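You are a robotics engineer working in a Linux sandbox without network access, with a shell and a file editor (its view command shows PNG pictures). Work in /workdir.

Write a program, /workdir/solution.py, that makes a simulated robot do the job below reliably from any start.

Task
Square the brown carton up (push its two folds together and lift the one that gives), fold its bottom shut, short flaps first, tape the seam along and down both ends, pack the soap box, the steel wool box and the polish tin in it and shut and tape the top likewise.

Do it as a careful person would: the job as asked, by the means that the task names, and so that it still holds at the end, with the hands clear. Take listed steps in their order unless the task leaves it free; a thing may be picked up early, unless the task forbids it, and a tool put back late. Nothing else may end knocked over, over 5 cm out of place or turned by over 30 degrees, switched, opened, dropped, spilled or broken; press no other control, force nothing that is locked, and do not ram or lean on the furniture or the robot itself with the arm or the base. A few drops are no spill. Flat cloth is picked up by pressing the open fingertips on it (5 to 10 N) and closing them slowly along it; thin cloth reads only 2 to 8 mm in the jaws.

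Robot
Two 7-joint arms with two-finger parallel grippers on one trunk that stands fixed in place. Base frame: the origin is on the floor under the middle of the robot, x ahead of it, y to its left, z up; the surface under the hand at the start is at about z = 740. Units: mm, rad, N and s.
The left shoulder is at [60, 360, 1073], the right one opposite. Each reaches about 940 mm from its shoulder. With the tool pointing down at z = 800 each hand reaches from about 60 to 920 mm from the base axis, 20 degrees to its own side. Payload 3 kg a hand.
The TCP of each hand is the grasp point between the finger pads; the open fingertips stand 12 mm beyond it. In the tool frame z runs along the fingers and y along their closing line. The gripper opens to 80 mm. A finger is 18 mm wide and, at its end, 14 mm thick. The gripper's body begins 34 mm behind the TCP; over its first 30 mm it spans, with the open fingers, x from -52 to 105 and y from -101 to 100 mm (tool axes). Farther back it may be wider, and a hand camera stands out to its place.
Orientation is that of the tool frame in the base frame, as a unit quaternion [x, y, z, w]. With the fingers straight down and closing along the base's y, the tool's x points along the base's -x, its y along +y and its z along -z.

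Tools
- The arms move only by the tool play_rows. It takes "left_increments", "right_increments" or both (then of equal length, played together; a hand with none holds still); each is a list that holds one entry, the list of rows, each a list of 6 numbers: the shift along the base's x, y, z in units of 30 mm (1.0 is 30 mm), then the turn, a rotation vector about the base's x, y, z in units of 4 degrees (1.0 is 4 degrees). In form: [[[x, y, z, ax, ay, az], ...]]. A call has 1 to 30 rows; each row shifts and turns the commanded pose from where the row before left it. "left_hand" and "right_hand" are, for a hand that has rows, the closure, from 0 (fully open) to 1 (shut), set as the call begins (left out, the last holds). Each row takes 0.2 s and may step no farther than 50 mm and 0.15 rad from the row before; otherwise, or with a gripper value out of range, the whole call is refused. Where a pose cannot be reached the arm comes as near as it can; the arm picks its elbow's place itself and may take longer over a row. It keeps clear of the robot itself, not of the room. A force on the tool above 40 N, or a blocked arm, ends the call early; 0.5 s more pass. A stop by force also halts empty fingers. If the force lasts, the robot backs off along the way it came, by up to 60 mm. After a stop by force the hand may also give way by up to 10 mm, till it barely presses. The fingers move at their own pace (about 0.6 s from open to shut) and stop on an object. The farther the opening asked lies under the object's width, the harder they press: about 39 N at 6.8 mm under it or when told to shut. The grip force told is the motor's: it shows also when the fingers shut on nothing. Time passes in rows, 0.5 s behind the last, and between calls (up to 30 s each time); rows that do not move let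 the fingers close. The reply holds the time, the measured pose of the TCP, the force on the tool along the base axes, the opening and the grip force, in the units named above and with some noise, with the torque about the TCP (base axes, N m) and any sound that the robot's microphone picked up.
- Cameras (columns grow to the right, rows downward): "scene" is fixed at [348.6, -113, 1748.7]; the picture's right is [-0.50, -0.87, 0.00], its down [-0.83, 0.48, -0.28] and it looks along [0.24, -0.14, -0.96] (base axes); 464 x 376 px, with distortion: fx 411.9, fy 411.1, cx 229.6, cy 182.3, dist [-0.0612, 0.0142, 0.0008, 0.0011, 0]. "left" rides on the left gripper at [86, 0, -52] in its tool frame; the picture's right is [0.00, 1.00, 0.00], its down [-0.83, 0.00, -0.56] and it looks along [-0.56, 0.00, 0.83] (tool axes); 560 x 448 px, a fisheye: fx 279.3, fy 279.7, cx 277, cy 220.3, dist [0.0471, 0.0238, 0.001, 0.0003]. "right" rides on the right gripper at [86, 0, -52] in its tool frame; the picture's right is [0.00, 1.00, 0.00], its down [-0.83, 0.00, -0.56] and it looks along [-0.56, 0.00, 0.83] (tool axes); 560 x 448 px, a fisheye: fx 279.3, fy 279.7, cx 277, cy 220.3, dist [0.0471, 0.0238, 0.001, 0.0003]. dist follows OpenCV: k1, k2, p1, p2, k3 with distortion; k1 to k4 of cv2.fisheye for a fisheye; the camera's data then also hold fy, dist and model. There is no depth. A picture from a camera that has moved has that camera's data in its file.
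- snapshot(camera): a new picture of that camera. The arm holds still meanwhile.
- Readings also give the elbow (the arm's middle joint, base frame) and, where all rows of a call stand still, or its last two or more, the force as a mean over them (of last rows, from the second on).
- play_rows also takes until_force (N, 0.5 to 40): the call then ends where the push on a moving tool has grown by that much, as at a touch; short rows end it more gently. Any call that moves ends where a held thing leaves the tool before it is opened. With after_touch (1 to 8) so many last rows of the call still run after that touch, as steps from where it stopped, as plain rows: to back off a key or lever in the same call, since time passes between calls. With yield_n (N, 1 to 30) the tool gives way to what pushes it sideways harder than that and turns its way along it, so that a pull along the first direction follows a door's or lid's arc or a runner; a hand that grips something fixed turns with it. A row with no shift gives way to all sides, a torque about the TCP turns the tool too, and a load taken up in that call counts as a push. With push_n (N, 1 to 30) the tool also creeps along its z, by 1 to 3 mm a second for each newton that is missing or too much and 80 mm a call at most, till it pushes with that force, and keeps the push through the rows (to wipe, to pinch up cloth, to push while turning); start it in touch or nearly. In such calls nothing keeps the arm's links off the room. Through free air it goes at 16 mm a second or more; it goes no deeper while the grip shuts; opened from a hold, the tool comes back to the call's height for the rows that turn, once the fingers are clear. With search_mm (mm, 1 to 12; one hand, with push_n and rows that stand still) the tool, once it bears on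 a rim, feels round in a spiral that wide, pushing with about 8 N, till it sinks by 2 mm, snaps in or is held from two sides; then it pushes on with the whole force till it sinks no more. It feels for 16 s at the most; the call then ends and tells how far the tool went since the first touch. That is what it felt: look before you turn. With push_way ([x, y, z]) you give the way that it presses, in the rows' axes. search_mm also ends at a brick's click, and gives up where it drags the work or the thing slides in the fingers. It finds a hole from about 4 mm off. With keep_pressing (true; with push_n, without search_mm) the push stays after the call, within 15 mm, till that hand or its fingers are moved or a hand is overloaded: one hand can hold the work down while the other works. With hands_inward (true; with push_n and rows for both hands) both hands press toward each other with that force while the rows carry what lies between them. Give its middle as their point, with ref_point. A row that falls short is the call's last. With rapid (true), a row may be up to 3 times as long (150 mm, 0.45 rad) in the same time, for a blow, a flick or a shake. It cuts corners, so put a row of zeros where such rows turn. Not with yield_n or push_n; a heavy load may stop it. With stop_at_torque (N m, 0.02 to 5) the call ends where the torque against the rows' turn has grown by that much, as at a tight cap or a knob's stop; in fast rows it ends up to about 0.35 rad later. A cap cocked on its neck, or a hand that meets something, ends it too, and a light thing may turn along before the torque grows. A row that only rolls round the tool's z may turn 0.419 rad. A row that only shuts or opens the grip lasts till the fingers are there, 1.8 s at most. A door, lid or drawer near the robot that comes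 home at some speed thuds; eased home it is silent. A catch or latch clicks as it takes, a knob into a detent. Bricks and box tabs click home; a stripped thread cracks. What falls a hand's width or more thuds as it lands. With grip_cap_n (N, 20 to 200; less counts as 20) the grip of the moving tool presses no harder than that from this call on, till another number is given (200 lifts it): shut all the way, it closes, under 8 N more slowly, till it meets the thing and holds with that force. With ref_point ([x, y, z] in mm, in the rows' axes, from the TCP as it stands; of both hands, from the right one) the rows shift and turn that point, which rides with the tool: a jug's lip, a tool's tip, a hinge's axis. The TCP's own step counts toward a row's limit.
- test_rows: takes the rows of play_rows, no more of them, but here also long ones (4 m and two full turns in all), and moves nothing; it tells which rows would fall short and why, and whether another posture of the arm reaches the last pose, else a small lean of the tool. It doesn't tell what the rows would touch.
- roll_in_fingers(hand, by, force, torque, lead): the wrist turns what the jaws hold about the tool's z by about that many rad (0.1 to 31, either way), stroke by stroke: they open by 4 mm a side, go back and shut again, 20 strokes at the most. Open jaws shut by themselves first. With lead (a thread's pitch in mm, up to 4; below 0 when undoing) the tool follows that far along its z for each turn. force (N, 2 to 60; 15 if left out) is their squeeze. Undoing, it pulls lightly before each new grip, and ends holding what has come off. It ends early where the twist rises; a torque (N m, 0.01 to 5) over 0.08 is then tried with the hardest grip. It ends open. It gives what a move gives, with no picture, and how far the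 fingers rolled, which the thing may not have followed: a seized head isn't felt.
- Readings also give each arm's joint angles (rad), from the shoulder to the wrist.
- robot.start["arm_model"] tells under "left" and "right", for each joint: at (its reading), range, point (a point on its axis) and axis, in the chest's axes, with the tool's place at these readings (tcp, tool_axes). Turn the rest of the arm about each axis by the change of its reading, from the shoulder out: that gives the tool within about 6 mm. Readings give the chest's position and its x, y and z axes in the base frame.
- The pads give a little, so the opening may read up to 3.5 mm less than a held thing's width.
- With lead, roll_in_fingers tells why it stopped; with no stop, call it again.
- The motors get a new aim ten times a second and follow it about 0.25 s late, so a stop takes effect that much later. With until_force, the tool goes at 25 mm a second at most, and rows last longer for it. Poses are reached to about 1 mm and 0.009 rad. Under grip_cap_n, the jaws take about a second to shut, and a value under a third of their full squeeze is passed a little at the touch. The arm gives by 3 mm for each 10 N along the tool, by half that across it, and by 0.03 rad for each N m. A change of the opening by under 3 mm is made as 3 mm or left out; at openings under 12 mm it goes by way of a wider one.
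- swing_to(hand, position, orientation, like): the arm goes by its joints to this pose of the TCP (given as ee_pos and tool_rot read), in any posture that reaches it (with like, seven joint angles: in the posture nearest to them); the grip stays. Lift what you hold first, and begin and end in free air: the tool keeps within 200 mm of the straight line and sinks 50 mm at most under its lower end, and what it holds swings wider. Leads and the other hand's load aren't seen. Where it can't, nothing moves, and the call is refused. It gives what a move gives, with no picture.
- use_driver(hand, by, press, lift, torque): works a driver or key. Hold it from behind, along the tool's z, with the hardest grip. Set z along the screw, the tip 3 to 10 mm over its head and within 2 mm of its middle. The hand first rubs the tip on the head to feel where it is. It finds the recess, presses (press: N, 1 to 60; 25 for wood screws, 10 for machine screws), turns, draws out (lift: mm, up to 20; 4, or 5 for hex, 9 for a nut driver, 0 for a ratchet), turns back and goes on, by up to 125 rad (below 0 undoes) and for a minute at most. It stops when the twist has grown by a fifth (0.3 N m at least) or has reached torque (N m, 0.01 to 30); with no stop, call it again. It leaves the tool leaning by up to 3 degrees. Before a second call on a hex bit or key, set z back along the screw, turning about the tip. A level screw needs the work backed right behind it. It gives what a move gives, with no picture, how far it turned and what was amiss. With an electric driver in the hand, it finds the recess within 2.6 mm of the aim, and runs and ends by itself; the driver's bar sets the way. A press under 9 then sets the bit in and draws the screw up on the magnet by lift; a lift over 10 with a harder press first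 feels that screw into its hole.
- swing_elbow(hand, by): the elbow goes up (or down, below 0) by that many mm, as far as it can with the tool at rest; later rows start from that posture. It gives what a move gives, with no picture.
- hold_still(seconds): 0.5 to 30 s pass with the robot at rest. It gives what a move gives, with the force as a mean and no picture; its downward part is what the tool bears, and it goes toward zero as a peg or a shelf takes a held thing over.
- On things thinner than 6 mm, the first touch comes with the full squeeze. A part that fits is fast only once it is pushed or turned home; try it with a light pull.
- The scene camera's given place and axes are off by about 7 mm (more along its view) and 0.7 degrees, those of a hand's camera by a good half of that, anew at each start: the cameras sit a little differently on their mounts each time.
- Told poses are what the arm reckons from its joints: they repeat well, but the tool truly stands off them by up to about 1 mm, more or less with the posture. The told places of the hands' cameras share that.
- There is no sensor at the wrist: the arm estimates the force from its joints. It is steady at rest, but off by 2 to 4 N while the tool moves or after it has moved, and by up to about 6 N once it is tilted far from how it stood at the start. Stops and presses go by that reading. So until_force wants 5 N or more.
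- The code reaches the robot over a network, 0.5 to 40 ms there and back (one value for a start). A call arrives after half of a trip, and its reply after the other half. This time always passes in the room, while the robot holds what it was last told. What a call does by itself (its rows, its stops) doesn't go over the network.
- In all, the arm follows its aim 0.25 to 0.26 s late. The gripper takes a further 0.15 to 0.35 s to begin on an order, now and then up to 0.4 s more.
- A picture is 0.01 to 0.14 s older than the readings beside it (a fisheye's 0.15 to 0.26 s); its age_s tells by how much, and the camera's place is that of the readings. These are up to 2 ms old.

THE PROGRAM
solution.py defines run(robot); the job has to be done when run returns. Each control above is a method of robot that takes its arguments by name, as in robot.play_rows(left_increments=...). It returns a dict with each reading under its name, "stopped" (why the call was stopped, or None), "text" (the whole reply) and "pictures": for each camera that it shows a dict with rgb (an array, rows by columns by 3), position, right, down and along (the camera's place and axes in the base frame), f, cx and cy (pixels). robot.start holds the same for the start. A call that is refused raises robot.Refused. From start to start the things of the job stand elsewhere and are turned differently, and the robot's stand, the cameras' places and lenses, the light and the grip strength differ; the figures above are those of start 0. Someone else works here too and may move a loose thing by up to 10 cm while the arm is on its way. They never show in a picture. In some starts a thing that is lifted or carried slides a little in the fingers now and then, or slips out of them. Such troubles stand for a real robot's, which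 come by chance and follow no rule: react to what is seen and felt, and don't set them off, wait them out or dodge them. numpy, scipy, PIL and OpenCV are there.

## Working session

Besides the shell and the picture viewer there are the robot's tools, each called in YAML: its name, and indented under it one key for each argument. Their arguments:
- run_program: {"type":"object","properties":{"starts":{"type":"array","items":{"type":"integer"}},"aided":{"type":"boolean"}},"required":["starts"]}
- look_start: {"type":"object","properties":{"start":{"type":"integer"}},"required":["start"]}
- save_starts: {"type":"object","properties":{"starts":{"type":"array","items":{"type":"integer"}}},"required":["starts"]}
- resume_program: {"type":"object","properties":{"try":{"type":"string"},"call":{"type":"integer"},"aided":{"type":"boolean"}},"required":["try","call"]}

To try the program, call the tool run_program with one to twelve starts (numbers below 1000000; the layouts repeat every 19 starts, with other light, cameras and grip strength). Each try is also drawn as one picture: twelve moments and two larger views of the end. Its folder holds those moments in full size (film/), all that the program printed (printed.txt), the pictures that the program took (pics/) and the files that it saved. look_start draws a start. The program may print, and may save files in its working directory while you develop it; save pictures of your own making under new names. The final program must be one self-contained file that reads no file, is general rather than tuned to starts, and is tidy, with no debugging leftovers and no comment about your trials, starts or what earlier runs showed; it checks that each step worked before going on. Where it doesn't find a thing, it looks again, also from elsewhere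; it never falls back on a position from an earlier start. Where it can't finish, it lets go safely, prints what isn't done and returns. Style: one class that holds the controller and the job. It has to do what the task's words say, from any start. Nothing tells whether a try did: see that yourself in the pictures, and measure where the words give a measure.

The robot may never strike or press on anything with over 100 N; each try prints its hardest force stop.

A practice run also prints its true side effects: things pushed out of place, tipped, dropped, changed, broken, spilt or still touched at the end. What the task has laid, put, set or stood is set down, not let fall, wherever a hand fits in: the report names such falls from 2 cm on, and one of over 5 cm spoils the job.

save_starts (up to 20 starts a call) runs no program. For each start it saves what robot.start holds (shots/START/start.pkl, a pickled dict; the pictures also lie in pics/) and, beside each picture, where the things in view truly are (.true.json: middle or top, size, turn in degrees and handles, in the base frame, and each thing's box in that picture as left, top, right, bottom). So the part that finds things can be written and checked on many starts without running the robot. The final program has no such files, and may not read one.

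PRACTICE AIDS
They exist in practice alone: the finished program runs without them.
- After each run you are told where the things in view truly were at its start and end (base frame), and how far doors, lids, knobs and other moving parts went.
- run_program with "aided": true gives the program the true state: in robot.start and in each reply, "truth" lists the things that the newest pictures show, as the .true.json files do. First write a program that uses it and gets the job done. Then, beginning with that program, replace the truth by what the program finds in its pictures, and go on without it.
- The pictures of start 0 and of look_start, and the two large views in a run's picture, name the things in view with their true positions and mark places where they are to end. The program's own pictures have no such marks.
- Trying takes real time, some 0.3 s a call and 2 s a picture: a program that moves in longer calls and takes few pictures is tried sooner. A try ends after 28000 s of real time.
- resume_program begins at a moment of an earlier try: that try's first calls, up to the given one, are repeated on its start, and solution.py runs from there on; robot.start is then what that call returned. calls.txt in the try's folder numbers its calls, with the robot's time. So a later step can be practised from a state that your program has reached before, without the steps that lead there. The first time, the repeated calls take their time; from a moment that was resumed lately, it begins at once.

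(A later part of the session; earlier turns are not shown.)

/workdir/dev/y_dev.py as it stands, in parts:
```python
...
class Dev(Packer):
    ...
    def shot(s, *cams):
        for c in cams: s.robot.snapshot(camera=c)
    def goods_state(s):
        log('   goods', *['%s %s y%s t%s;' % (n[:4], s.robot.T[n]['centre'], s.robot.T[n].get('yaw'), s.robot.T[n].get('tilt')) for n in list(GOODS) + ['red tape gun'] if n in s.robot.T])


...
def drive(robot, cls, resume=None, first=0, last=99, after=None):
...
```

```bash
cd /workdir && cat dev/d_job.py
```

```text
    # ---------------------------------------------------------------- the carton's frame

    @property
    def along(self):
        return heading(self.yaw)

    @property
    def across(self):
        return heading(self.yaw + 90)

    def at(self, along, across, up):
        return self.centre + along * self.along + across * self.across + up * Z

    def lookout(self, hand, height):
        """A pose from which this hand's camera looks down on the work from the robot's side."""
        side = 1 if hand == 'left' else -1
        return self.work_spot[0] + [-85, 140 * side, height], turn(Z, -40 * side) @ DOWN

    def stand_by(self, height, *hands):
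        hands = hands or HANDS
        self.move({hand: self.lookout(hand, height) for hand in hands}, grip={hand: 80 for hand in hands})
        self.settle(*hands)

    # ---------------------------------------------------------------- the goods

    def pick(self, name, lean=0):
        """Lifts a good with the left hand, whose fingers lean by `lean` toward the camera's side."""
        length, width, height = GOODS[name]
        for _ in range(2):
            centre, yaw = self.find_good(name)
            side = heading(150 if length == width else 140 + wrap(yaw - 140, 180))
            grasp = placed(centre + (height - 15) * Z, tool(side * sin(lean) - Z * cos(lean), side))
            self.move({'left': shifted(grasp, 80 * Z)}, grip={'left': width + 20}, rest=0)
        self.move({'left': grasp}, step=16)
        self.grip(left=0)
        self.move(self.by(left=80 * Z), step=25)
        return side

    def put_aside(self, name):
        spot = self.aside[name]
        self.pick(name)
        down = placed(spot + (GOODS[name][2] - 14) * Z, DOWN)
        self.move({'left': shifted(down, 80 * Z)}, {'left': shifted(down, 20 * Z)}, rest=0)
        self.move({'left': down}, step=8)
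        self.grip(left=GOODS[name][1] + 20)
        self.move(self.by(left=110 * Z), rest=0)
        self.goods[name] = spot, 0.0

    def inside(self, along, across, up, lean, tilt=0):
        """A pose of the left hand in the carton. Tilted, its fingers reach farther to one end."""
        rot = tool(self.across * sin(lean) - Z * cos(lean), self.across)
        return placed(self.at(along, across, BOARD + up), turn(self.across, -tilt) @ rot)

    def pack(self, name, end, lean, across):
        """Sets a good on the carton's floor: in the middle (end = 0), or slid to an end (1 or -1)."""
        _, width, height = GOODS[name]
        self.pick(name, lean)
        tilt = 18 * abs(end)
        up = (height - 15) * cos(tilt) + width / 2 * sin(tilt) + 3
        down = self.inside(24 * end, across, up, lean, tilt * end)
        over = shifted(down, 200 * Z)
        self.move(self.by(left=150 * Z, right=-200 * Y), {'left': over}, rest=0)
        self.move({'left': shifted(down, 25 * Z)}, step=20, rest=0)
        self.move({'left': down}, step=8)
        self.grip(left=width + (18 if end else 10))
        self.move(self.by(left=35 * Z), step=12)
        if end:
            behind = self.inside(-13 * end, across, 27, lean, -13 * end)
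            self.move({'left': self.inside(0, across, 65, lean)}, {'left': shifted(behind, 30 * Z)}, grip={'left': 0}, step=10, twist=5)
            self.move({'left': behind}, {'left': self.inside(4 * end, across, 24, lean)}, step=6, twist=4)
            self.grip(left=32)
            self.grip(left=64)
            self.move({'left': self.inside(0, across, 30, lean)}, rest=0)
        self.move(self.by(left=(over[0][2] - self.aim['left'][0][2]) * Z), step=25, rest=0)
        self.stand_by(296)

    # ---------------------------------------------------------------- setting the carton up

    def at_fold(self, hand, along, up, lean, across=0):
        """A pose with both fingertips against a fold of the flat carton, leaning outward."""
        inward = self.along if hand == 'left' else -self.along
        rot = tool(inward * sin(lean) - Z * cos(lean), -inward)
        return placed(self.at(along, across, up), rot, (-9, 0, TIP))

    def slide_flat(self):
        """Presses on the flat carton with both hands and slides it to where there is room."""
        def press(up):
            return {'left': placed(self.at(-60, 0, 8 + up), tool(-Z, -self.along)),
                    'right': placed(self.at(190, 0, 12.5 + up), tool(-Z, self.along))}
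        self.move(press(130), press(12), grip={'left': 70, 'right': 70}, rest=0)
        self.move(press(-3), step=2)
        self.centre, self.yaw = self.flat_spot, -90.0
        self.move(press(-3), step=12, twist=2)
        self.move(press(50), step=15, rest=0)

    def square_up(self):
        """Pushes the folds together, lifts the right one and bends the walls on, so that they keep square."""
        def left(back, lean=0, up=0):
            return {'left': self.at_fold('left', LEFT_FOLD - back, 18 * sin(lean) + 2.2 + up, lean)}

        def right(angle, push, down=0):
            return {'right': self.at_fold('right', 110 + 150 * cos(angle) - push, 4 + 150 * sin(angle) - down, 15)}

        self.move(*[{**left(9, up=up), **right(2, -10, -up)} for up in (45, 8)], grip={'left': 45, 'right': 45})
        self.move({**left(9), **right(2, -10)}, {**left(-6), **right(2, 6)}, *[right(angle, 6) for angle in (5, 8, 12)], step=2.5)
        self.move(right(20, 4), {**left(-1), **right(30, 3)}, right(40, 3), right(50, 3),
                  *[{**left((angle - 60) / 4, angle - 60), **right(angle, 3, 1)} for angle in (60, 70, 80, 90)], step=8)
        self.move({**left(16, 30), **right(101, 3, 2)}, {**left(38, 30), **right(112, 1, 3)}, step=6)
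        self.move(left(160, 25, 90), step=25, rest=0)
        self.move(*[right(angle, 0, 0.5) for angle in (120, 128, 135)], step=6)
        self.wait(12)
        self.move(*[right(angle, 0, -3) for angle in (125, 115, 105, 95)], right(90, -10, -10), step=8, rest=0)
        self.move(self.by(left=120 * Z, right=50 * Z + 20 * self.along), step=30, rest=0)
        self.stand_by(330)

    def roll_over(self, inward, half, hold, pivot, angle, lift, start):
        """Squeezes the carton between two walls and turns it a quarter about the line between the hands.

        The left hand pushes along `inward`; the fingers touch `half` to either side of `hold`. The carton
        turns about `pivot`, which goes up by lift(part of the turn). The hands point `start` off down.
        """
        way = turn(inward, start) @ -Z

        def squeeze(gap, part=0.0, up=0.0):
            station, rolled = {}, turn(inward, angle * part)
            for hand, push in zip(HANDS, (inward, -inward)):
                rot = tool(push * cos(24) + way * sin(24), -way)
                p, _ = placed(hold - push * (half + gap), rot, (9, 0, TIP))
                station[hand] = pivot + rolled @ (p - pivot) + (lift(part) + up) * Z, rolled @ rot
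            return station

        self.move(squeeze(55, up=170), squeeze(12), grip={'left': 64, 'right': 64}, rest=0)
        self.move(squeeze(-3.5), step=4)
        self.move(*[squeeze(-3.5, part, 12) for part in np.linspace(0, 1, 16)], step=14, rest=0)
        self.move(squeeze(-3.5, 1, 1), step=4)
        self.move(squeeze(12, 1, 1), step=5, rest=0)
        self.move(squeeze(60, 1, 160), rest=0)
        self.stand_by(370)

    def quarter_turn(self, inward, half, below, behind, hold=(0, 0), start=-45):
        """Rolls the carton's top away from the robot. Its middle is `below` over the table and will be `behind`."""
        away = np.cross(Z, inward)
        pivot = self.centre + below * Z
        self.roll_over(inward, half, pivot + hold[0] * away + hold[1] * Z, pivot, -90,
                       lambda part: below * (cos(90 * part) - 1) + behind * sin(90 * part), -start)

    def stand_bottom_up(self):
        self.quarter_turn(self.along, HALF_L + BOARD / 2, HALF_W + BOARD / 2, HALF_TUBE, (0, 8), -35)
        self.yaw += 180

    def carry_to(self):
        """Pinches the near long flap and carries the standing carton just over the table."""
        def pinch(up):
            return {'left': (self.at(0, HALF_W, 2 * HALF_TUBE - 18 + up), tool(-Z, self.along))}
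        self.move({**pinch(70), **self.by(right=-170 * Y)}, grip={'left': 40}, rest=0)
        self.move(pinch(0), step=15)
        self.grip(left=0)
        self.move(pinch(14), step=7, rest=0)
        self.centre, self.yaw = self.work_spot
        self.move(pinch(14), step=15, twist=5)
        self.move(pinch(0), step=5)
        self.grip(left=40)
        self.move(pinch(70), step=25, rest=0)
        self.stand_by(370)

    def turn_upright(self):
        half_wall, half_length = LONG_WALL / 2 + BOARD / 2, HALF_L + BOARD / 2
        self.quarter_turn(-self.across, HALF_W + BOARD / 2, HALF_TUBE, half_length)
        self.quarter_turn(-self.across, HALF_W + BOARD / 2, half_length, half_wall, (-12, 0), -62)

    # ---------------------------------------------------------------- the flaps

    def fold_short_flaps(self, rim, overbend):
        """Bends both short flaps far into the carton and holds them, so that they spring back to level."""
        def press(angle, gap=0.0, radius=None):
            station = {}
            radius = radius or np.interp(angle, [0, 90], [58, 40])
            for hand, inward in (('left', -self.along), ('right', self.along)):
                steep = 90 if hand == 'left' else 76
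                rot = tool(inward * cos(steep) - Z * sin(steep), np.cross(inward, Z))
                spread = inward * sin(steep) + Z * cos(steep)
                outer = Z * sin(angle) - inward * cos(angle)
                touch = (self.centre - inward * HALF_L + (rim - BOARD) * Z + radius * (inward * sin(angle) + Z * cos(angle))
                         + outer * (BOARD / 2 + gap + max(0, -14 * spread @ outer, 20 - 0.35 * (angle + 90 - steep))))
                station[hand] = placed(touch - 40 * spread, rot)
            return station

        self.move(press(0, 6, 92), press(0, 6), grip={'left': 80, 'right': 80}, step=35, rest=0)
        self.move(*[press(angle) for angle in np.linspace(0, overbend, 22)])
        self.wait(12)
        self.move(*[press(angle) for angle in np.linspace(overbend, 60, 9)], press(25, 5, 100), rest=0)
        self.stand_by(rim + 193)

    def on_long_flap(self, hand, rim, angle, radius, gap=0.0, face=1, steep=42):
        """A pose with both fingertips on a long flap's outer (face = 1) or inner (face = -1) side."""
        inward = -self.across if hand == 'left' else self.across
        rot = tool(inward * cos(steep) - Z * sin(steep), -inward)
        normal = face * (Z * sin(angle) - inward * cos(angle))
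        touch = self.centre - inward * HALF_W + rim * Z + radius * (inward * sin(angle) + Z * cos(angle))
        return placed(touch + normal * (BOARD / 2 + gap + 9 * abs(rot[:, 0] @ normal)), rot)

    def spread_long_flaps(self, rim):
        def press(angle, radius=58, gap=0):
            return {hand: self.on_long_flap(hand, rim, angle, radius, gap, -1, 60) for hand in HANDS}
        self.move(press(0, 130, 5), press(0, 95, 18), grip={'left': 60, 'right': 60}, rest=0)
        self.move(press(0, gap=18), *[press(angle, 58 + angle / 8) for angle in np.linspace(0, -75, 13)], step=10)
        self.wait(5)
        self.move(press(-50, 55), press(-25, 60), press(-15, 130), step=25, rest=0)
        self.stand_by(rim + 193)

    def holding(self, rim, along, across, skew, press):
        """A pose of the open left hand that presses on the shut top, its fingers' line `skew` off the seam."""
        inward = heading(self.yaw - 90 + skew)
        rot = tool(inward * cos(60) - Z * sin(60), -inward)
        return placed(self.at(along, across, rim + BOARD / 2 - press), rot, (9, 0, TIP))

    def fold_long_flaps(self, rim, first):
        """Folds both long flaps down from the angle `first` and leaves the left hand holding them both."""
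        def press(angle, gap=-1.0):
            radius = np.interp(angle, [-50, 0, 90], [66, 60, 40])
            return {hand: self.on_long_flap(hand, rim, angle, radius, gap) for hand in HANDS}
        outside = press(first, 12)
        self.move({hand: shifted(outside[hand], 90 * Z + side * 20 * self.across) for hand, side in zip(HANDS, (1, -1))},
                  {hand: shifted(outside[hand], side * 20 * self.across) for hand, side in zip(HANDS, (1, -1))},
                  outside, grip={'left': 80, 'right': 80}, step=35, rest=0)
        self.move(*[press(angle) for angle in np.arange(first, 91, 5)], press(90, -5))
        self.wait(3)
        self.move(self.by(left=50 * Z + 10 * self.across), {'left': self.holding(rim, -48, 6, 26, -50)}, step=20, rest=0)
        self.move({'left': self.holding(rim, -48, 0, 26, -8)}, step=8, rest=0)
        self.move({'left': self.holding(rim, -48, 0, 26, 6)}, step=3)
        self.move(self.by(right=20 * Z), self.by(right=90 * Z - 80 * self.across), step=15, rest=0)

    # ---------------------------------------------------------------- taping

    def gun_grasp(self):
        centre, yaw = self.gun
        return centre + GUN_AXIS * Z + turn(Z, yaw) @ GUN_GRIP, turn(Z, yaw) @ DOWN

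    def take_gun(self):
        self.gun = self.find_gun()
        grasp = self.gun_grasp()
        self.move({'right': shifted(grasp, 150 * Z)}, {'right': shifted(grasp, 45 * Z)}, grip={'right': 50}, rest=0)
        self.move({'right': grasp}, step=12)
        self.grip(right=0)
        self.move(self.by(right=40 * Z), step=12, rest=0)
        self.move(self.by(right=220 * Z + 30 * Y), step=35, rest=0)
        self.roller = DOWN.T @ (GUN_ROLLER - GUN_GRIP)

    def return_gun(self):
        grasp = self.gun_grasp()
        self.move({'right': shifted(grasp, 300 * Z + 30 * Y)}, {'right': shifted(grasp, 25 * Z)}, step=35, twist=7, rest=0)
        self.move({'right': grasp}, step=6)
        self.grip(right=50)
        self.move(self.by(right=45 * Z), step=15, rest=0)
        self.move(self.by(right=200 * Z + 30 * Y), rest=0)
        self.stand_by(330)

    def rolling(self, rim, along, up, slope):
        """The station with the gun's roller at this place from the top's middle, the handle rising by `slope`."""
        rot = tool(self.across, Z * sin(slope) - self.along * cos(slope))
        return {'right': placed(self.at(along, 0, rim + BOARD / 2 + up), rot, self.roller)}

    def tape(self, rim):
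        def roll(*points, **how):
            self.move(*[self.rolling(rim, *point) for point in points], **{'step': 6, 'twist': 4.5, **how})

        end = HALF_L + BOARD / 2 + ROLLER
        roll((end - 30, 70, 84), (end + 10, 20, 84), step=35, twist=7, rest=0)
        roll((end + 10, -55, 84), step=20)
        roll((end - 7, -55, 84), step=3, rest=3)
        roll((end - 7, -8, 84))
        roll((end - 4, 0, 84), (end - 1, 6, 83), (end - 8, 15, 80), (108, 16, 76), step=4)
        roll((108, 8.5, 76), step=2, rest=3)
        roll((60, 8.5, 72), step=5)
        self.move(self.by(left=16 * Z), {'left': self.holding(rim, 0, 52, 0, -10)}, step=12, rest=0)
        self.move({'left': self.holding(rim, 0, 52, 0, 8)}, step=3)
        roll((-30, 8.5, 58), (-108, 7.5, 42), step=10)
        roll((7 - end, 9, 36), (1 - end, 2, 32), (3 - end, -8, 32), step=3)
        roll((3.5 - end, -30, 32), step=4)
        roll((3.5 - end, -70, 32), step=5)
        for slope in (44, 48, 52, 56, 60):
            roll((3 - end, -70, slope))
            if 'snap' in self.heard:
                break
        roll((-end - 25, -55, slope), step=10, rest=0)
        roll((-end - 25, 50, 70), step=25, rest=0)
        self.move(self.by(left=20 * Z), step=10, rest=0)
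        self.move(self.by(left=110 * Z + 110 * self.across), rest=0)

    def steps(self):
        def shut(rim, overbend, first):
            return [(self.fold_short_flaps, rim, overbend), (self.fold_long_flaps, rim, first),
                    (self.take_gun,), (self.tape, rim), (self.return_gun,)]
        high, low = FLAP + LONG_WALL, LONG_WALL + BOARD / 2
        return [(self.survey,), *[(self.put_aside, name) for name in GOODS], (self.slide_flat,), (self.square_up,),
                (self.stand_bottom_up,), (self.carry_to,), *shut(high, 147, 0),
                (self.turn_upright,), (self.spread_long_flaps, low),
                (self.pack, 'polish tin', 1, 33, 42), (self.pack, 'soap box', -1, 25, 21), (self.pack, 'steel wool box', 0, 25, 21),
                *shut(low, 146, -46)]
```

```bash
cd /workdir && cat dev/y_dev.py dev/z_run.py
```

```text
# ======================================================================== development harness
import pickle, os, time, traceback
np.set_printoptions(precision=1, suppress=True, linewidth=250)


class Tap:
    """wraps the robot: numbers and records every call"""
    def __init__(s, robot, n=0):
        s._r = robot; s.start = robot.start; s.Refused = robot.Refused; s.n = n; s.tag = ''; s.rec = []; s.T = {}; s.o = dict(robot.start); s.take(robot.start); s.owner = None
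    def take(s, o):
        s.o.update(o)
        for t in o.get('truth') or []: s.T[t['name']] = t
    def __getattr__(s, name):
        f = getattr(s._r, name)
        def g(**k):
            s.n += 1
            try: o = f(**k)
            except s.Refused as e:
                log('   REFUSED@%d' % s.n, name, e); raise
            s.take(o)
            s.rec.append((s.n, s.tag, name, k, {a: b for a, b in o.items() if a != 'pictures'}))
            if name == 'snapshot':
                c = k['camera']; pickle.dump(o, open('snap_%03d_%s.pkl' % (s.n, c), 'wb'))
            elif name != 'test_rows': s.state(o)
            return o
        return g
    def state(s, o):
        T = {t['name']: t for t in o.get('truth') or []}; c = T.get('brown carton')
        t = '%s @%d ' % (s.tag[:9], s.n)
        for h in HANDS:
            q = np.array(o[h + '_joint angles']); lim = np.array(LIM); m = np.minimum(q - lim[:, 0], lim[:, 1] - q)
            t += '%s F%s w%.0f%s ' % (h[0].upper(), str(np.round(o[h + '_force']).astype(int).tolist()).replace(' ', ''), o[h + '_width'], ' j%d:%.2f' % (m.argmin() + 1, m.min()) if m.min() < 0.2 else '')
        if c: t += '| %s y%.0f t%s ' % (str([int(v) for v in c['centre']]).replace(' ', ''), c.get('yaw'), c.get('tilt'))
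        g = lambda *ns: ','.join('%d' % T['brown carton ' + n]['now'] if 'brown carton ' + n in T else '?' for n in ns)
        t += 'B' + g(*[a + ' bottom flap' for a in ('back', 'front', 'left', 'right')]) + ' T' + g(*[a + ' top flap' for a in ('back', 'front', 'left', 'right')]) + ' W' + g('left wall')
        log(t)
        for l in o['text'].split('\n'):
            if not l.startswith(('left_', 'right_', 'chest', 't:', 'left joints', 'right joints', 'stops so')): log('   note:', l[:300])
LIM = [[-2.86234, 2.86234], [-1.72788, 1.72788], [-2.86234, 2.86234], [0.10472, 3.03687], [-2.86234, 2.86234], [-0.57596, 3.12414], [-3.64774, 2.07694]]


def log(*a):
    with open('log.txt', 'a') as f: print(*a, file=f)


class Dev(Packer):
    def true(s, n):
        t = s.robot.T.get(n) or LAYOUT[n]
        return np.array([*t['centre'][:2], TABLE], float), float(t['yaw'])
    def shot(s, *cams):
        for c in cams: s.robot.snapshot(camera=c)
    def goods_state(s):
        log('   goods', *['%s %s y%s t%s;' % (n[:4], s.robot.T[n]['centre'], s.robot.T[n].get('yaw'), s.robot.T[n].get('tilt')) for n in list(GOODS) + ['red tape gun'] if n in s.robot.T])


class Aided(Dev):
    def survey(s):
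        s.goods = {n: s.true(n) for n in GOODS}; s.gun = s.true('red tape gun'); s.centre, s.yaw = s.true('brown carton')
        G = s.gun[0]; wx, wy, psi = WORK(G)
        s.work_spot = np.array([wx, wy, 740.]), psi
        s.flat_spot = np.array([wx, max(wy, G[1] + 450), 740.]); y = s.flat_spot[1] + 340
        s.aside = {n: np.array([max(G[0] - 170, 440) + 110 * (k % 2), y + 120 * (k // 2) + 60 * (k % 2), 740.]) for k, n in enumerate(GOODS)}
        s.stand_by(300); s.move(s.by(right=-200*Y))
    def square_up(s):
        s.centre, s.yaw = s.true('brown carton'); Packer.square_up(s)
    def locate(s):
        s.shot('left', 'right'); T = s.robot.T; l, r = (np.array(T['brown carton %s wall' % w]['centre'], float) for w in ('left', 'right'))
        f, b = (np.array(T[w]['centre'], float) for w in ('brown carton', 'brown carton back wall'))
        c = (l + r + f + b) / 4; c[2] = TABLE; yaw = s.yaw + wrap(np.degrees(np.arctan2(*(l - r)[1::-1])) - s.yaw, 180)
        log('   located: off', c - s.centre, round(yaw - s.yaw, 1)); s.centre, s.yaw = c, yaw
    def stand_bottom_up(s): s.locate(); Packer.stand_bottom_up(s)
    def carry_to(s): s.locate(); Packer.carry_to(s)
    def fold_short_flaps(s, *a): s.locate(); Packer.fold_short_flaps(s, *a)
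    def fold_long_flaps(s, *a): s.locate(); Packer.fold_long_flaps(s, *a)
    def tape(s, *a): s.locate(); Packer.tape(s, *a)
    def turn_upright(s): s.locate(); Packer.turn_upright(s)
    def spread_long_flaps(s, *a): s.locate(); Packer.spread_long_flaps(s, *a)
    def pack(s, *a): s.locate(); Packer.pack(s, *a)
    def find_good(s, n): return s.true(n)
    def find_gun(s): return s.true('red tape gun')


def drive(robot, cls, resume=None, first=0, last=99, after=None):
    global LAYOUT, START
    import sys; sys.path.insert(0, '/workdir'); import lay
    START = int(os.getcwd().split('start')[-1].split('_')[0]) if 'start' in os.getcwd() else robot.layout
    LAYOUT = lay.layout(START); states = {}
    tap = Tap(robot); p = cls(tap)
    if resume:
        states = pickle.load(open('/workdir/runs/%s_start%d/states.pkl' % (resume, START), 'rb'))
        tap.n, saved, T = states[first]; p.__dict__.update(saved); tap.T = {**T, **tap.T}
    try:
        for i, (f, *a) in enumerate(p.steps()):
            if i < first: continue
            states[i] = pickle.loads(pickle.dumps((tap.n, {k: v for k, v in p.__dict__.items() if k not in ('robot', 'readings')}, tap.T)))
            log('== step %d %s %s after call %d t=%.0f' % (i, f.__name__, a, tap.n, tap.o['t']))
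            if i > last: break
            tap.tag = f.__name__
            try: f(*a)
            except Trouble as e:
                if 'left the tool' not in str(e): raise
                log('RETRY'); p.wait(1); f(*a)
            if after: after(p, i, f.__name__)
    except Exception as e:
        log('FAILED', traceback.format_exc()[-900:] if not isinstance(e, Trouble) else e); p.shot('scene', 'left', 'right')
    pickle.dump(states, open('states.pkl', 'wb')); pickle.dump(tap.rec, open('rec.pkl', 'wb'))
    return p


def WORK(G):
    wx = max(520, G[0] - 135)
    return wx, 0, 10.0


RESUME = dict(resume=None, first=0, last=99)


def run(robot):
    drive(robot, Aided, **RESUME, after=lambda p, i, n: p.goods_state() if n in ('put_aside', 'pack', 'return_gun') else None)
```

```bash
cd /workdir && cat lg rol.py cam.py g.py lay.py && cat mock.py m1.py scan.py
```

```text
#!/usr/bin/env python3
# lg RUN START [fromstep] [tostep] [v]   only changes are shown unless v
import sys,re
a=sys.argv; lo=int(a[3]) if len(a)>3 else 0; hi=int(a[4]) if len(a)>4 else 99; v=len(a)>5; s=0; last=None; lastF=None
for l in open('/workdir/runs/%s_start%s/log.txt'%(a[1],a[2])):
    l=re.sub(r' +',' ',l.rstrip()).replace('[ ','['); l=re.sub(r'\.0\b','',l)
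    if l.startswith('== step'): s=int(l.split()[2])
    if not lo<=s<=hi or l.endswith('as far as the arm can: row 1'): continue
    m=re.match(r'\S* @(\d+) L F\[(.*?)\] (.*?) R F\[(.*?)\] (w\S+(?: j\S+)?) (.*)',l)
    if not m: print(l); continue
    n,fl,wl,fr,wr,rest=m.groups(); F=[int(x) for x in (fl+','+fr).split(',')]; parts=rest.replace('| ','').split()
    new=[p for p in parts if (last is None or p not in last) and '?' not in p]; last=parts if '?' not in rest or last is None else last+new
    o=''
    for h,f,w,k in(('L',fl,wl,0),('R',fr,wr,3)):
        if v or lastF is None or max(abs(x-y) for x,y in zip(F[k:k+3],lastF[k:k+3]))>=(6 if max(map(abs,F[k:k+3]))<7 else 3) or 'j' in w: o+=' %s%s %s'%(h,f,w)
    lastF=F
    if o or new: print('@'+n+o,*new)
import pickle,numpy as np,sys
from scipy.spatial.transform import Rotation as Rot
np.set_printoptions(precision=1,suppress=True,linewidth=200)
rec=pickle.load(open('runs/%s_start%s/rec.pkl'%(sys.argv[1],sys.argv[2]),'rb')); T={}
for n,tag,name,k,o in rec:
    T.update({t['name']:t for t in o.get('truth') or []})
    if tag=='tape' and name=='play_rows' and (len(sys.argv)<4 or int(sys.argv[3])<=n<=int(sys.argv[4])):
        c=T['brown carton']; y=np.radians((c['yaw']+90)%180-90); a=np.array([np.cos(y),np.sin(y),0]); F=np.array([a,np.cross([0,0,1],a),[0,0,1]])
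        P=np.mean([T['brown carton'+w]['centre'] for w in('',' back wall',' left wall',' right wall')],0); P[2]+=52.25
        R=Rot.from_quat(o['right_tool_rot']).as_matrix(); p=o['right_ee_pos']+R@[-179.5,-33.5,1]
        print(n,F@(p-P),'a%.1f'%np.degrees(np.arctan2(R[2,0],-R[:,0]@a)),'F',F@o['right_force'],'M%.2f'%(F[1]@o['right_moment']),o['right_width'],P,[l[7:] for l in o['text'].split('\n') if l.startswith('heard')] or '')
import json, numpy as np, cv2, pickle
def load(f):
    p=json.load(open(f[:-4]+'.json')); p['rgb']=cv2.imread(f)[...,::-1].copy(); return p
def project(p,P):
    d=np.asarray(P,float)-np.asarray(p['position'])
    x,y,z=d@np.asarray(p['right']),d@np.asarray(p['down']),d@np.asarray(p['along'])
    k=p.get('dist',[0]*5)
    if p.get('model')=='fisheye':
        r=np.hypot(x,y)+1e-9; t=np.arctan2(r,z); t2=t*t
        s=t*(1+t2*(k[0]+t2*(k[1]+t2*(k[2]+t2*k[3]))))/r; u,v=x*s,y*s
    else:
        z=np.maximum(z,1); x,y=x/z,y/z; r2=x*x+y*y; s=1+r2*(k[0]+r2*(k[1]+r2*k[4]))
        u=x*s+2*k[2]*x*y+k[3]*(r2+2*x*x); v=y*s+k[2]*(r2+2*y*y)+2*k[3]*x*y
    return np.stack([p['f']*u+p['cx'],p.get('fy',p['f'])*v+p['cy']],-1)
def ray(p,uv):
    uv=np.asarray(uv,float).reshape(-1,1,2); K=np.array([[p['f'],0,p['cx']],[0,p.get('fy',p['f']),p['cy']],[0,0,1]])
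    n=(cv2.fisheye.undistortPoints if p['model']=='fisheye' else cv2.undistortPoints)(uv,K,np.array(p['dist'],float))[:,0]
    d=n[:,:1]*p['right']+n[:,1:]*p['down']+np.asarray(p['along']); return d/np.linalg.norm(d,axis=1)[:,None]
def onz(p,uv,z):
    d=ray(p,uv); return np.asarray(p['position'])+d*((z-p['position'][2])/d[:,2:])
def ortho(p,o,a,b,ra,rb,s,grid=0):
    """picture right = a, picture up = b"""
    A,B=np.meshgrid(np.arange(ra[0],ra[1],1/s),np.arange(rb[1],rb[0],-1/s))
    uv=project(p,np.asarray(o)+A[...,None]*np.asarray(a)+B[...,None]*np.asarray(b)).astype(np.float32)
    im=cv2.remap(p['rgb'][...,::-1].copy(),uv[...,0],uv[...,1],cv2.INTER_CUBIC)
    im=(255*(im/255.)**0.65).astype(np.uint8)
    if grid:
        g=im.copy()
        for v in range(int(np.ceil(ra[0]/grid))*grid,int(ra[1]),grid):
            c=int(round((v-ra[0])*s)); cv2.line(g,(c,0),(c,9999),(255,255,0),1); cv2.putText(im,str(v),(c+1,10),0,0.35,(0,255,255),1)
        for v in range(int(np.ceil(rb[0]/grid))*grid,int(rb[1]),grid):
            c=int(round((rb[1]-v)*s)); cv2.line(g,(0,c),(9999,c),(255,255,0),1); cv2.putText(im,str(v),(0,c-1),0,0.35,(0,255,255),1)
        im=cv2.addWeighted(im,0.8,g,0.2,0)
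    return im
#!/usr/bin/env python3
# g.py out cols scale files...   (hand pictures are turned upright)
import sys, numpy as np, cv2
out,n,sc=sys.argv[1],int(sys.argv[2]),float(sys.argv[3])
L=[]
for f in sys.argv[4:]:
    im=cv2.imread(f)
    if '_left' in f or '_right' in f: im=im[::-1,::-1]
    im=cv2.resize(im,(int(560*sc),int(448*sc)),interpolation=cv2.INTER_CUBIC if sc>=0.83 else cv2.INTER_AREA)
    im=(255*(im/255.)**0.75).astype(np.uint8)
    cv2.putText(im,f.split('/')[-1][:-4],(3,14),0,0.5,(0,255,255),1)
    L.append(im)
while len(L)%n: L.append(L[0]*0)
cv2.imwrite('v/'+out+'.png',np.vstack([np.hstack(L[i:i+n]) for i in range(0,len(L),n)]))
import json,numpy as np
def layout(i):
    th={}
    for c in ['scene','left','right']:
        for t in json.load(open(f'/workdir/shots/{i%19}/pics/000_{c}.true.json'))['things']: th[t['name']]=t
    if 'red tape gun' not in th: th['red tape gun']=dict(name='red tape gun',centre=[674,-536,769],yaw=10,tilt=0)
    return th
if __name__=='__main__':
    for i in range(19):
        t=layout(i); l=t.get('carton leaflet'); G=t['red tape gun']['centre']
        print(i,G[:2],l and (l['centre'],l['yaw'],l['size'],l['tilt']))
"""offline kinematic mock: joint margins and capsule clearances per step"""
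import numpy as np, kin, pickle, sys, inspect
from scipy.spatial.transform import Rotation as Rot
np.set_printoptions(precision=2,suppress=True,linewidth=200)
def seg(a,b,r,n): return [np.r_[a+(b-a)*t,r] for t in np.linspace(0,1,n)]
HAND=np.array([[0,y,-z,20 if abs(y)>50 else 27] for y in (-81,-54,-27,0,27,54,81) for z in (57,85)]+[[96,0,-71,18],[55,0,-88,6],[-38,0,-60,14],[-38,0,-72,14],[48,48,-136,22]],float)
def spheres(arm,q):
    p,R,P,A=arm.fk(q); S=[]
    if arm.h=='left': A=-A
    S+=seg(P[0],P[2],65,5)+seg(P[3]-A[3]*55,P[3]+A[3]*55,62,3)
    S+=seg(P[4]-A[4]*330,P[4]-A[4]*210,60,3)+seg(P[4]-A[4]*200-A[5]*-80,P[4]-A[5]*-80,32,5)+seg(P[4]-A[5]*10,P[4]+A[5]*70,52,3)
    S+=seg(p-R[:,2]*150,p-R[:,2]*260,48,4)
    return np.vstack([S,np.c_[p+HAND[:,:3]@R.T,HAND[:,3]]])
NAMES=['upper']*5+['elbow']*3+['fore']*8+['wrist']*3+['l7']*4+['bar']*14+['cam']*2+['block']*2+['bulge']
class Mock:
    class Refused(Exception): pass
    def __init__(s,i):
        s.start=pickle.load(open(f'/workdir/shots/{i}/start.pkl','rb')); s.arm={h:kin.Arm(h) for h in ('left','right')}
        s.q={h:np.array(s.start[h+'_joint angles']) for h in s.arm}
        s.cmd={h:(np.array(s.start[h+'_ee_pos']),Rot.from_quat(s.start[h+'_tool_rot']).as_matrix()) for h in s.arm}
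        s.w={h:80 for h in s.arm}; s.t=0; s.rec={}; s.tag='start'; s.calls=0; s.trace=[]; s.obst={}
    def reply(s,text=''):
        o={'stopped':None,'text':text,'t':s.t}
        for h in s.arm:
            o.update({h+'_ee_pos':s.cmd[h][0],h+'_tool_rot':Rot.from_matrix(s.cmd[h][1]).as_quat(),h+'_force':[0,0,0],h+'_moment':[0,0,0],h+'_width':s.w[h],h+'_joint angles':s.q[h].copy()})
        return o
    def low(s,k,v,info):
        r=s.rec.setdefault(s.tag,{'t':s.t})
        if k not in r or v<r[k][0]: r[k]=(v,info)
    def check(s):
        S={h:spheres(s.arm[h],s.q[h]) for h in s.arm}; L,R=S['left'],S['right']
        D=np.linalg.norm(L[:,None,:3]-R[None,:,:3],axis=2)-L[:,None,3]-R[None,:,3]; i,j=np.unravel_index(D.argmin(),D.shape)
        s.low('arms',D.min(),NAMES[i]+'/'+NAMES[j]); y=R[:,1]-R[:,3]; s.low('ymin',y.min(),NAMES[y.argmin()])
        for h in s.arm:
            m=s.arm[h].margin(s.q[h]); s.low(h[0]+'m',m.min(),'j%d'%(m.argmin()+1)); z=S[h][:,2]-S[h][:,3]-740; s.low('z',z.min(),h[0]+NAMES[z.argmin()])
        if s.obst:
            for h in s.arm:
                for nm,(c,R,half) in s.obst.items():
                    if nm=='gun' and h=='right' and s.tag[:4] in('take','tape','retu'): continue
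                    d=np.linalg.norm(np.maximum(np.abs((S[h][:,:3]-c)@R)-half,0),axis=1)-S[h][:,3]; s.low('obs',d.min(),nm+'/'+h[0]+NAMES[d.argmin()])
        s.trace.append((s.tag,s.q['left'].copy(),s.q['right'].copy(),S))
    def play_rows(s,**k):
        n=max(len(k.get(h+'_increments',[[]])[0]) for h in s.arm); s.calls+=1
        for i in range(n):
            moved=False
            for h in s.arm:
                if h+'_increments' not in k: continue
                r=np.array(k[h+'_increments'][0][i]); assert np.linalg.norm(r[:3])*30<=50 and np.radians(np.linalg.norm(r[3:])*4)<=0.15,(s.tag,r)
                if h+'_hand' in k: s.w[h]=80*(1-k[h+'_hand'])
                if np.abs(r).max()<1e-6: continue
                moved=True; s.cmd[h]=(s.cmd[h][0]+30*r[:3],Rot.from_rotvec(r[3:]*4,degrees=True).as_matrix()@s.cmd[h][1])
                q0=s.q[h]; s.q[h],e=s.arm[h].ik(q0,*s.cmd[h]); s.low(h[0]+'err',-e,''); s.low('dq',-np.abs(q0-s.q[h]).max(),h[0])
            if moved: s.check()
        s.t+=n*0.2+0.5
        return s.reply()
    def swing_elbow(s,hand,by):
        A=s.arm[hand]; q=s.q[hand]; s.calls+=1; s.t+=2
        for _ in range(60):
            p,R,P,Ax=A.fk(q); J=np.vstack([np.cross(Ax,p-P).T/1000,0.3*Ax.T]); n=np.linalg.svd(J)[2][-1]
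            best=max((A.ik(q+d*0.06*n,*s.cmd[hand]) for d in (1,-1)),key=lambda c:A.fk(c[0])[2][3][2]-1000*(c[1]>0.5 or A.margin(c[0]).min()<min(0.03,A.margin(q).min())))
            if A.fk(best[0])[2][3][2]<=P[3][2]+0.05 or best[1]>0.5: break
            q=s.q[hand]=best[0]
        s.check(); return s.reply()
    def report(s,only=False):
        for t,r in s.rec.items():
            r.setdefault('dq',(0,''))
            bad=min(r.get('lerr',[0])[0],r.get('rerr',[0])[0])<-1 or r['arms'][0]<25 or min(r['lm'][0],r['rm'][0])<0.12 or r['z'][0]<5 or r['dq'][0]<-0.5 or r['obs'][0]<15
            if only and not bad: continue
            print('%s %-16s t%4.0f L %.2f %s R %.2f %s err %.0f/%.0f arms %4.0f %-11s ymin %4.0f %-5s z %3.0f %-6s dq %.2f%s obs %3.0f %s'%('!' if bad else ' ',t,r['t'],*r['lm'],*r['rm'],-r.get('lerr',[0])[0],-r.get('rerr',[0])[0],*r['arms'],*r['ymin'],*r['z'],-r['dq'][0],r['dq'][1],*r['obs']))
import sys,numpy as np,mock,lay
from scipy.spatial.transform import Rotation as Rot
src=''.join(open(f'dev/{f}.py').read() for f in ('a_head','b_motion','d_job')); exec(src)
FOOT=dict(enumerate([750,860,880,690,850,695,810,870,870,790,800,895,840,820,800,850,880,825,665]))
class M(Packer):
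    def survey(s):
        T=s.T; f=lambda n:(np.array([*T[n]['centre'][:2],740.]),T[n]['yaw'])
        s.goods={n:f(n) for n in GOODS}; s.gun=f('red tape gun'); s.centre,s.yaw=f('brown carton')
        G=s.gun[0]; wx,wy,psi=s.W; s.work_spot=np.array([wx,wy,740.]),psi
        s.flat_spot=np.array([wx,max(wy,G[1]+450),740.]); y=s.flat_spot[1]+340
        s.aside={n:np.array([max(G[0]-170,440)+110*(k%2),y+120*(k//2)+60*(k%2),740.]) for k,n in enumerate(GOODS)}
        s.stand_by(300); s.move(s.by(right=-200*Y))
    def find_good(s,n): return s.goods[n]
    def find_gun(s): return s.gun
def go(i,W,only=False,last=99,quiet=False):
    r=mock.Mock(i); m=M(r); m.T=lay.layout(i); m.W=W; G=np.array(m.T['red tape gun']['centre'],float)
    r.obst={'gun':(G,turn(Z,10),np.array([153,63,29])),'leaf':(np.array([FOOT[i]+90,G[1]+350,873]),turn(Y,34),np.array([2,260,160])),'cloth':(np.array([G[0]+189,G[1]+766,775]),np.eye(3),np.array([90,100,36]))}
    for k,(f,*a) in enumerate(m.steps()):
        if k>last: break
        r.tag='%d %s'%(k,f.__name__[:12]); f(*a)
    if not quiet: print('==',i,W,'wall',m.gun[0][1]-175,'t',int(r.t),'calls',r.calls); r.report(only)
    return r
def show(r,k,every=6):
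    for t,ql,qr,S in [x for x in r.trace if x[0].startswith('%d '%k)][::every]: print(ql,qr)
import m1,sys
from multiprocessing import Pool
def f(a):
    r=m1.go(a[0],a[1:],quiet=True); o=str(a)
    for key in ('lm','rm','arms','obs'):
        L=[(v[key][0],t.split()[0],v[key][1]) for t,v in r.rec.items() if int(t.split()[0])>=7 and not(key=='obs' and 'gun' in t)]
        m=min(L); o+=' %s %.2f s%s %s'%(key,*m)
    return o
if __name__=='__main__':
    with Pool(2) as p:
        for o in p.map(f,eval(sys.argv[1])): print(o)
```

```bash
cd /workdir && cat > dev/z_run.py <<'E'


def WORK(G):
    wx = max(525, G[0] - 135)
    return wx, 20, 10.0


RESUME = dict(resume=None, first=0, last=99)


def run(robot):
    drive(robot, Aided, **RESUME, after=lambda p, i, n: (p.goods_state(), n == 'return_gun' and p.shot('left', 'right')) if n in ('put_aside', 'pack', 'return_gun') else None)
E
./rs 024 8 99
```

```text
(no output)
```

resume_program:
  try: "024_start9"
  call: 73
  aided: true

```text
start 9: the program ran to its end; ended at 254 s after 44 calls; force stops 1, the hardest at 43 N; side effects: stock box front bottom is still touched; tape gun is still touched; picture: runs/025_start9/film.png
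truly, at the start (base frame, mm): brown carton middle [593.0, -142.0, 742.0], turned -113.0 degrees; soap box middle [680.0, 79.0, 757.0], turned -169.0 degrees; brown carton inside top [552.0, -124.0, 818.0], turned -113.0 degrees; steel wool box middle [537.0, 79.0, 760.0], turned 134.0 degrees; polish tin middle [403.0, -63.0, 756.0], turned -105.0 degrees; brown carton back bottom flap middle [452.0, -245.0, 751.0], turned to 0.0 degrees (shut 90.0, open 0.0); brown carton back wall middle [534.0, -280.0, 751.0], turned to 178.0 degrees (shut 90.0, open 0.0); orange cloth middle [763.0, 230.0, 766.0], its own corners [[837.0, 193.0, 743.0], [753.0, 278.0, 743.0], [665.0, 285.0, 743.0], [762.0, 106.0, 743.0]], 28% lying open; brown carton back top flap middle [616.0, -315.0, 751.0], turned to 0.0 degrees (shut 90.0, open 0.0); brown carton front bottom flap middle [512.0, -107.0, 742.0], turned to 0.0 degrees (shut 90.0, open 0.0); brown carton left bottom flap middle [529.0, -76.0, 748.0], turned to 0.0 degrees (shut 90.0, open 0.0); red tape gun middle [574.0, -536.0, 769.0], turned 10.0 degrees; brown carton left wall middle [607.0, -110.0, 748.0], turned to 2.0 degrees (shut 90.0, open 0.0); brown carton front top flap middle [675.0, -177.0, 742.0], turned to 0.0 degrees (shut 90.0, open 0.0); brown carton left top flap middle [685.0, -143.0, 748.0], turned to 0.0 degrees (shut 90.0, open 0.0)
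truly, at the end (base frame, mm): brown carton middle [525.0, 95.0, 867.0], turned -157.0 degrees; soap box middle [440.0, 340.0, 757.0], turned 180.0 degrees; brown carton inside top [555.0, 24.0, 911.0], turned -157.0 degrees; steel wool box middle [550.0, 400.0, 760.0], turned 180.0 degrees; polish tin middle [440.0, 460.0, 756.0], turned -75.0 degrees; brown carton front bottom flap middle [540.0, 59.0, 917.0], turned to 90.3 degrees (shut 90.0, open 0.0); brown carton right bottom flap middle [488.0, -4.0, 913.0], turned to 90.0 degrees (shut 90.0, open 0.0); red tape gun middle [329.0, -43.0, 995.0], turned 9.0 degrees; brown carton back bottom flap middle [572.0, -11.0, 917.0], turned to 90.2 degrees (shut 90.0, open 0.0); brown carton right wall middle [453.0, -20.0, 866.0], turned to 90.6 degrees (shut 90.0, open 0.0); brown carton left bottom flap middle [624.0, 52.0, 913.0], turned to 90.0 degrees (shut 90.0, open 0.0); brown carton back wall middle [587.0, -46.0, 867.0], turned to 89.4 degrees (shut 90.0, open 0.0); brown carton front top flap middle [526.0, 94.0, 778.0], turned to 1.5 degrees (shut 90.0, open 0.0); brown carton left wall middle [659.0, 68.0, 867.0], turned to 90.6 degrees (shut 90.0, open 0.0); brown carton right top flap middle [453.0, -19.0, 782.0], turned to -0.0 degrees (shut 90.0, open 0.0); orange cloth middle [763.0, 230.0, 766.0], its own corners [[837.0, 193.0, 743.0], [753.0, 278.0, 743.0], [665.0, 285.0, 743.0], [762.0, 106.0, 743.0]], 28% lying open
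truly, parts that move: brown carton back bottom flap turns from 90 (shut) to 0 (open) degrees: 0 at the start, 0 to 90.3 on the way, 90.2 at the end; brown carton back wall turns from 90 (shut) to 0 (open) degrees: 178 at the start, 45 to 178 on the way, 89.4 at the end; brown carton back top flap turns from 90 (shut) to 0 (open) degrees: 0 at the start, -0.5 to 0.7 on the way, 0.1 at the end; brown carton front bottom flap turns from 90 (shut) to 0 (open) degrees: 0 at the start, -1.9 to 90.3 on the way, 90.3 at the end; brown carton left bottom flap turns from 90 (shut) to 0 (open) degrees: 0 at the start, 0 to 143.8 on the way, 90 at the end; brown carton left wall turns from 90 (shut) to 0 (open) degrees: 2 at the start, 2 to 135 on the way, 90.6 at the end; brown carton front top flap turns from 90 (shut) to 0 (open) degrees: 0 at the start, -0.3 to 2.7 on the way, 1.5 at the end; brown carton left top flap turns from 90 (shut) to 0 (open) degrees: 0 at the start, 0 to 0 on the way, -0 at the end
```

```bash
cd /workdir && ./lg 025 9 8 99; python3 rol.py 025 9; ls runs/025_start9 runs/025_start9/pics runs/025_start9/film
```

```text
== step 8 fold_short_flaps [177, 147] after call 73 t=153
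 located: off [-1. -2.2 0. ] 0.1
@76 L1,0,0 w80 R0,-2,0 w80 [509,74,866] y-170 t90 B0,0,0,0 T0,0,0,0 W87
@77 [506,73,866] B0,0,143,141 W88
@80 [497,73,866] y-168 B0,0,87,85 W91
== step 9 fold_long_flaps [177, 0] after call 83 t=181
 located: off [-4.8 0.2 0. ] 1.8
@87 L-1,-5,10 w80 R0,0,8 w80 [498,73,866] B90,90,90,90 W90
@89 L-1,0,0 w80 [498,72,866] B90,50,90,90
@90 B90,81,90,90
@91 L-2,-2,13 w80 B90,90,90,90
@92 R1,-1,0 w80 [498,73,866]
== step 10 take_gun [] after call 92 t=200
@93 [498,72,866]
== step 11 tape [177] after call 97 t=211
 located: off [0.8 -0.8 0. ] 0.3
 note: heard: rip, rip
@105 R2,-2,1 w22
 note: heard: rip
 note: heard: rip, rip
@107 L-2,-3,1 w80
@108 L-5,-1,18 w80
@109 R1,-3,-1 w22 j4:0.15
 note: heard: rip, rip, rip, rip
@110 R-5,-4,-1 w22 j4:0.04 [499,73,866]
 note: heard: rip
@111 L8,1,15 w79 R-19,-9,17 w23 j4:0.05 [505,77,866] y-166
@112 R-16,-10,17 w27 j4:0.07 [515,86,866] y-160
@113 R-20,-15,25 w28 j4:0.12 [524,94,866] y-158
@114 L-2,-1,2 w80 R2,-4,-5 w23 j4:0.13 [525,95,867] y-157
 note: stopped in row 3 (right hand): the force on the tool passed its limit at 43 N (the readings are from after the stop); the commanded pose is now the measured one
FAILED stopped in row 3 (right hand): the force on the tool passed its limit at 43 N (the readings are from after the stop); the commanded pose is now the measured one
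100 [137.2   2.2  21.2] a83.8 F [-0.1 -3.2 -5.2] M-0.01 21.9 [515.   -2.8 918.2] 
101 [135.2   0.8 -53.8] a84.1 F [ 0.4 -3.1 -6.4] M0.01 21.9 [515.   -2.2 918.2] 
102 [124.8   0.1 -53.9] a82.6 F [ 5.5 -3.4 -4.9] M-0.73 21.9 [515.   -2.2 918.2] 
103 [124.2   0.4  -6.7] a82.9 F [ 4.3 -3.2 -4.1] M-0.70 22.1 [515.   -2.8 918.2] ['rip, rip']
104 [109.2   0.3  17.4] a75.8 F [-0.3 -4.2 -5.7] M0.22 21.9 [515.   -2.2 918.2] 
105 [111.6   0.   11.4] a75.1 F [ 1.6 -2.8  0.8] M-0.28 21.9 [515.   -2.2 918.2] ['rip']
106 [62.7  1.  12.5] a71.2 F [ 1.2 -3.8  2.1] M-0.30 21.9 [515.   -2.2 918.2] ['rip, rip']
107 [62.7  1.2 12.6] a71.2 F [ 0.5 -3.2  3.1] M-0.20 21.9 [515.   -2.2 918.2] 
108 [62.8  1.3 12.6] a71.1 F [ 0.7 -2.7  2.6] M-0.28 21.9 [515.   -2.8 918.2] 
109 [-107.4    0.4   10.7] a41.5 F [ 0.6 -3.  -0.8] M-0.38 22.2 [515.2  -3.  918.2] ['rip, rip, rip, rip']
110 [-126.9    1.9   -7.2] a32.4 F [-5.6 -3.  -1.3] M0.60 21.9 [516.   -2.2 918.2] ['rip']
111 [-133.2    6.1  -18.3] a29.8 F [-20.3  -4.3  17.4] M-0.71 22.7 [523.8   2.5 918.2] 
112 [-147.5   11.4  -52.1] a27.7 F [-18.9  -4.   17. ] M-2.13 26.9 [542.   14.  918.2] 
113 [-158.8   10.   -49.1] a38.9 F [-23.9  -6.8  25.2] M-2.54 27.7 [553.8  23.5 918.2] 
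114 [-159.6   12.8  -50.4] a40.3 F [ 0.3 -4.1 -5.2] M0.10 23.0 [556.   24.5 919. ] 
runs/025_start9:
calls.txt
film
film.png
log.txt
pics
printed.txt
rec.pkl
snap_074_left.pkl
snap_075_right.pkl
snap_084_left.pkl
snap_085_right.pkl
snap_098_left.pkl
snap_099_right.pkl
snap_115_scene.pkl
snap_116_left.pkl
snap_117_right.pkl
solution.py
states.pkl

runs/025_start9/film:
00_0s.png
01_16s.png
02_34s.png
03_48s.png
04_71s.png
05_92s.png
06_114s.png
07_138s.png
08_168s.png
09_189s.png
10_227s.png
11_254s.png

runs/025_start9/pics:
096_left.json
096_left.png
097_right.json
097_right.png
109_left.json
109_left.png
110_right.json
110_right.png
125_left.json
125_left.png
126_right.json
126_right.png
145_scene.json
145_scene.png
146_left.json
146_left.png
147_right.json
147_right.png
```

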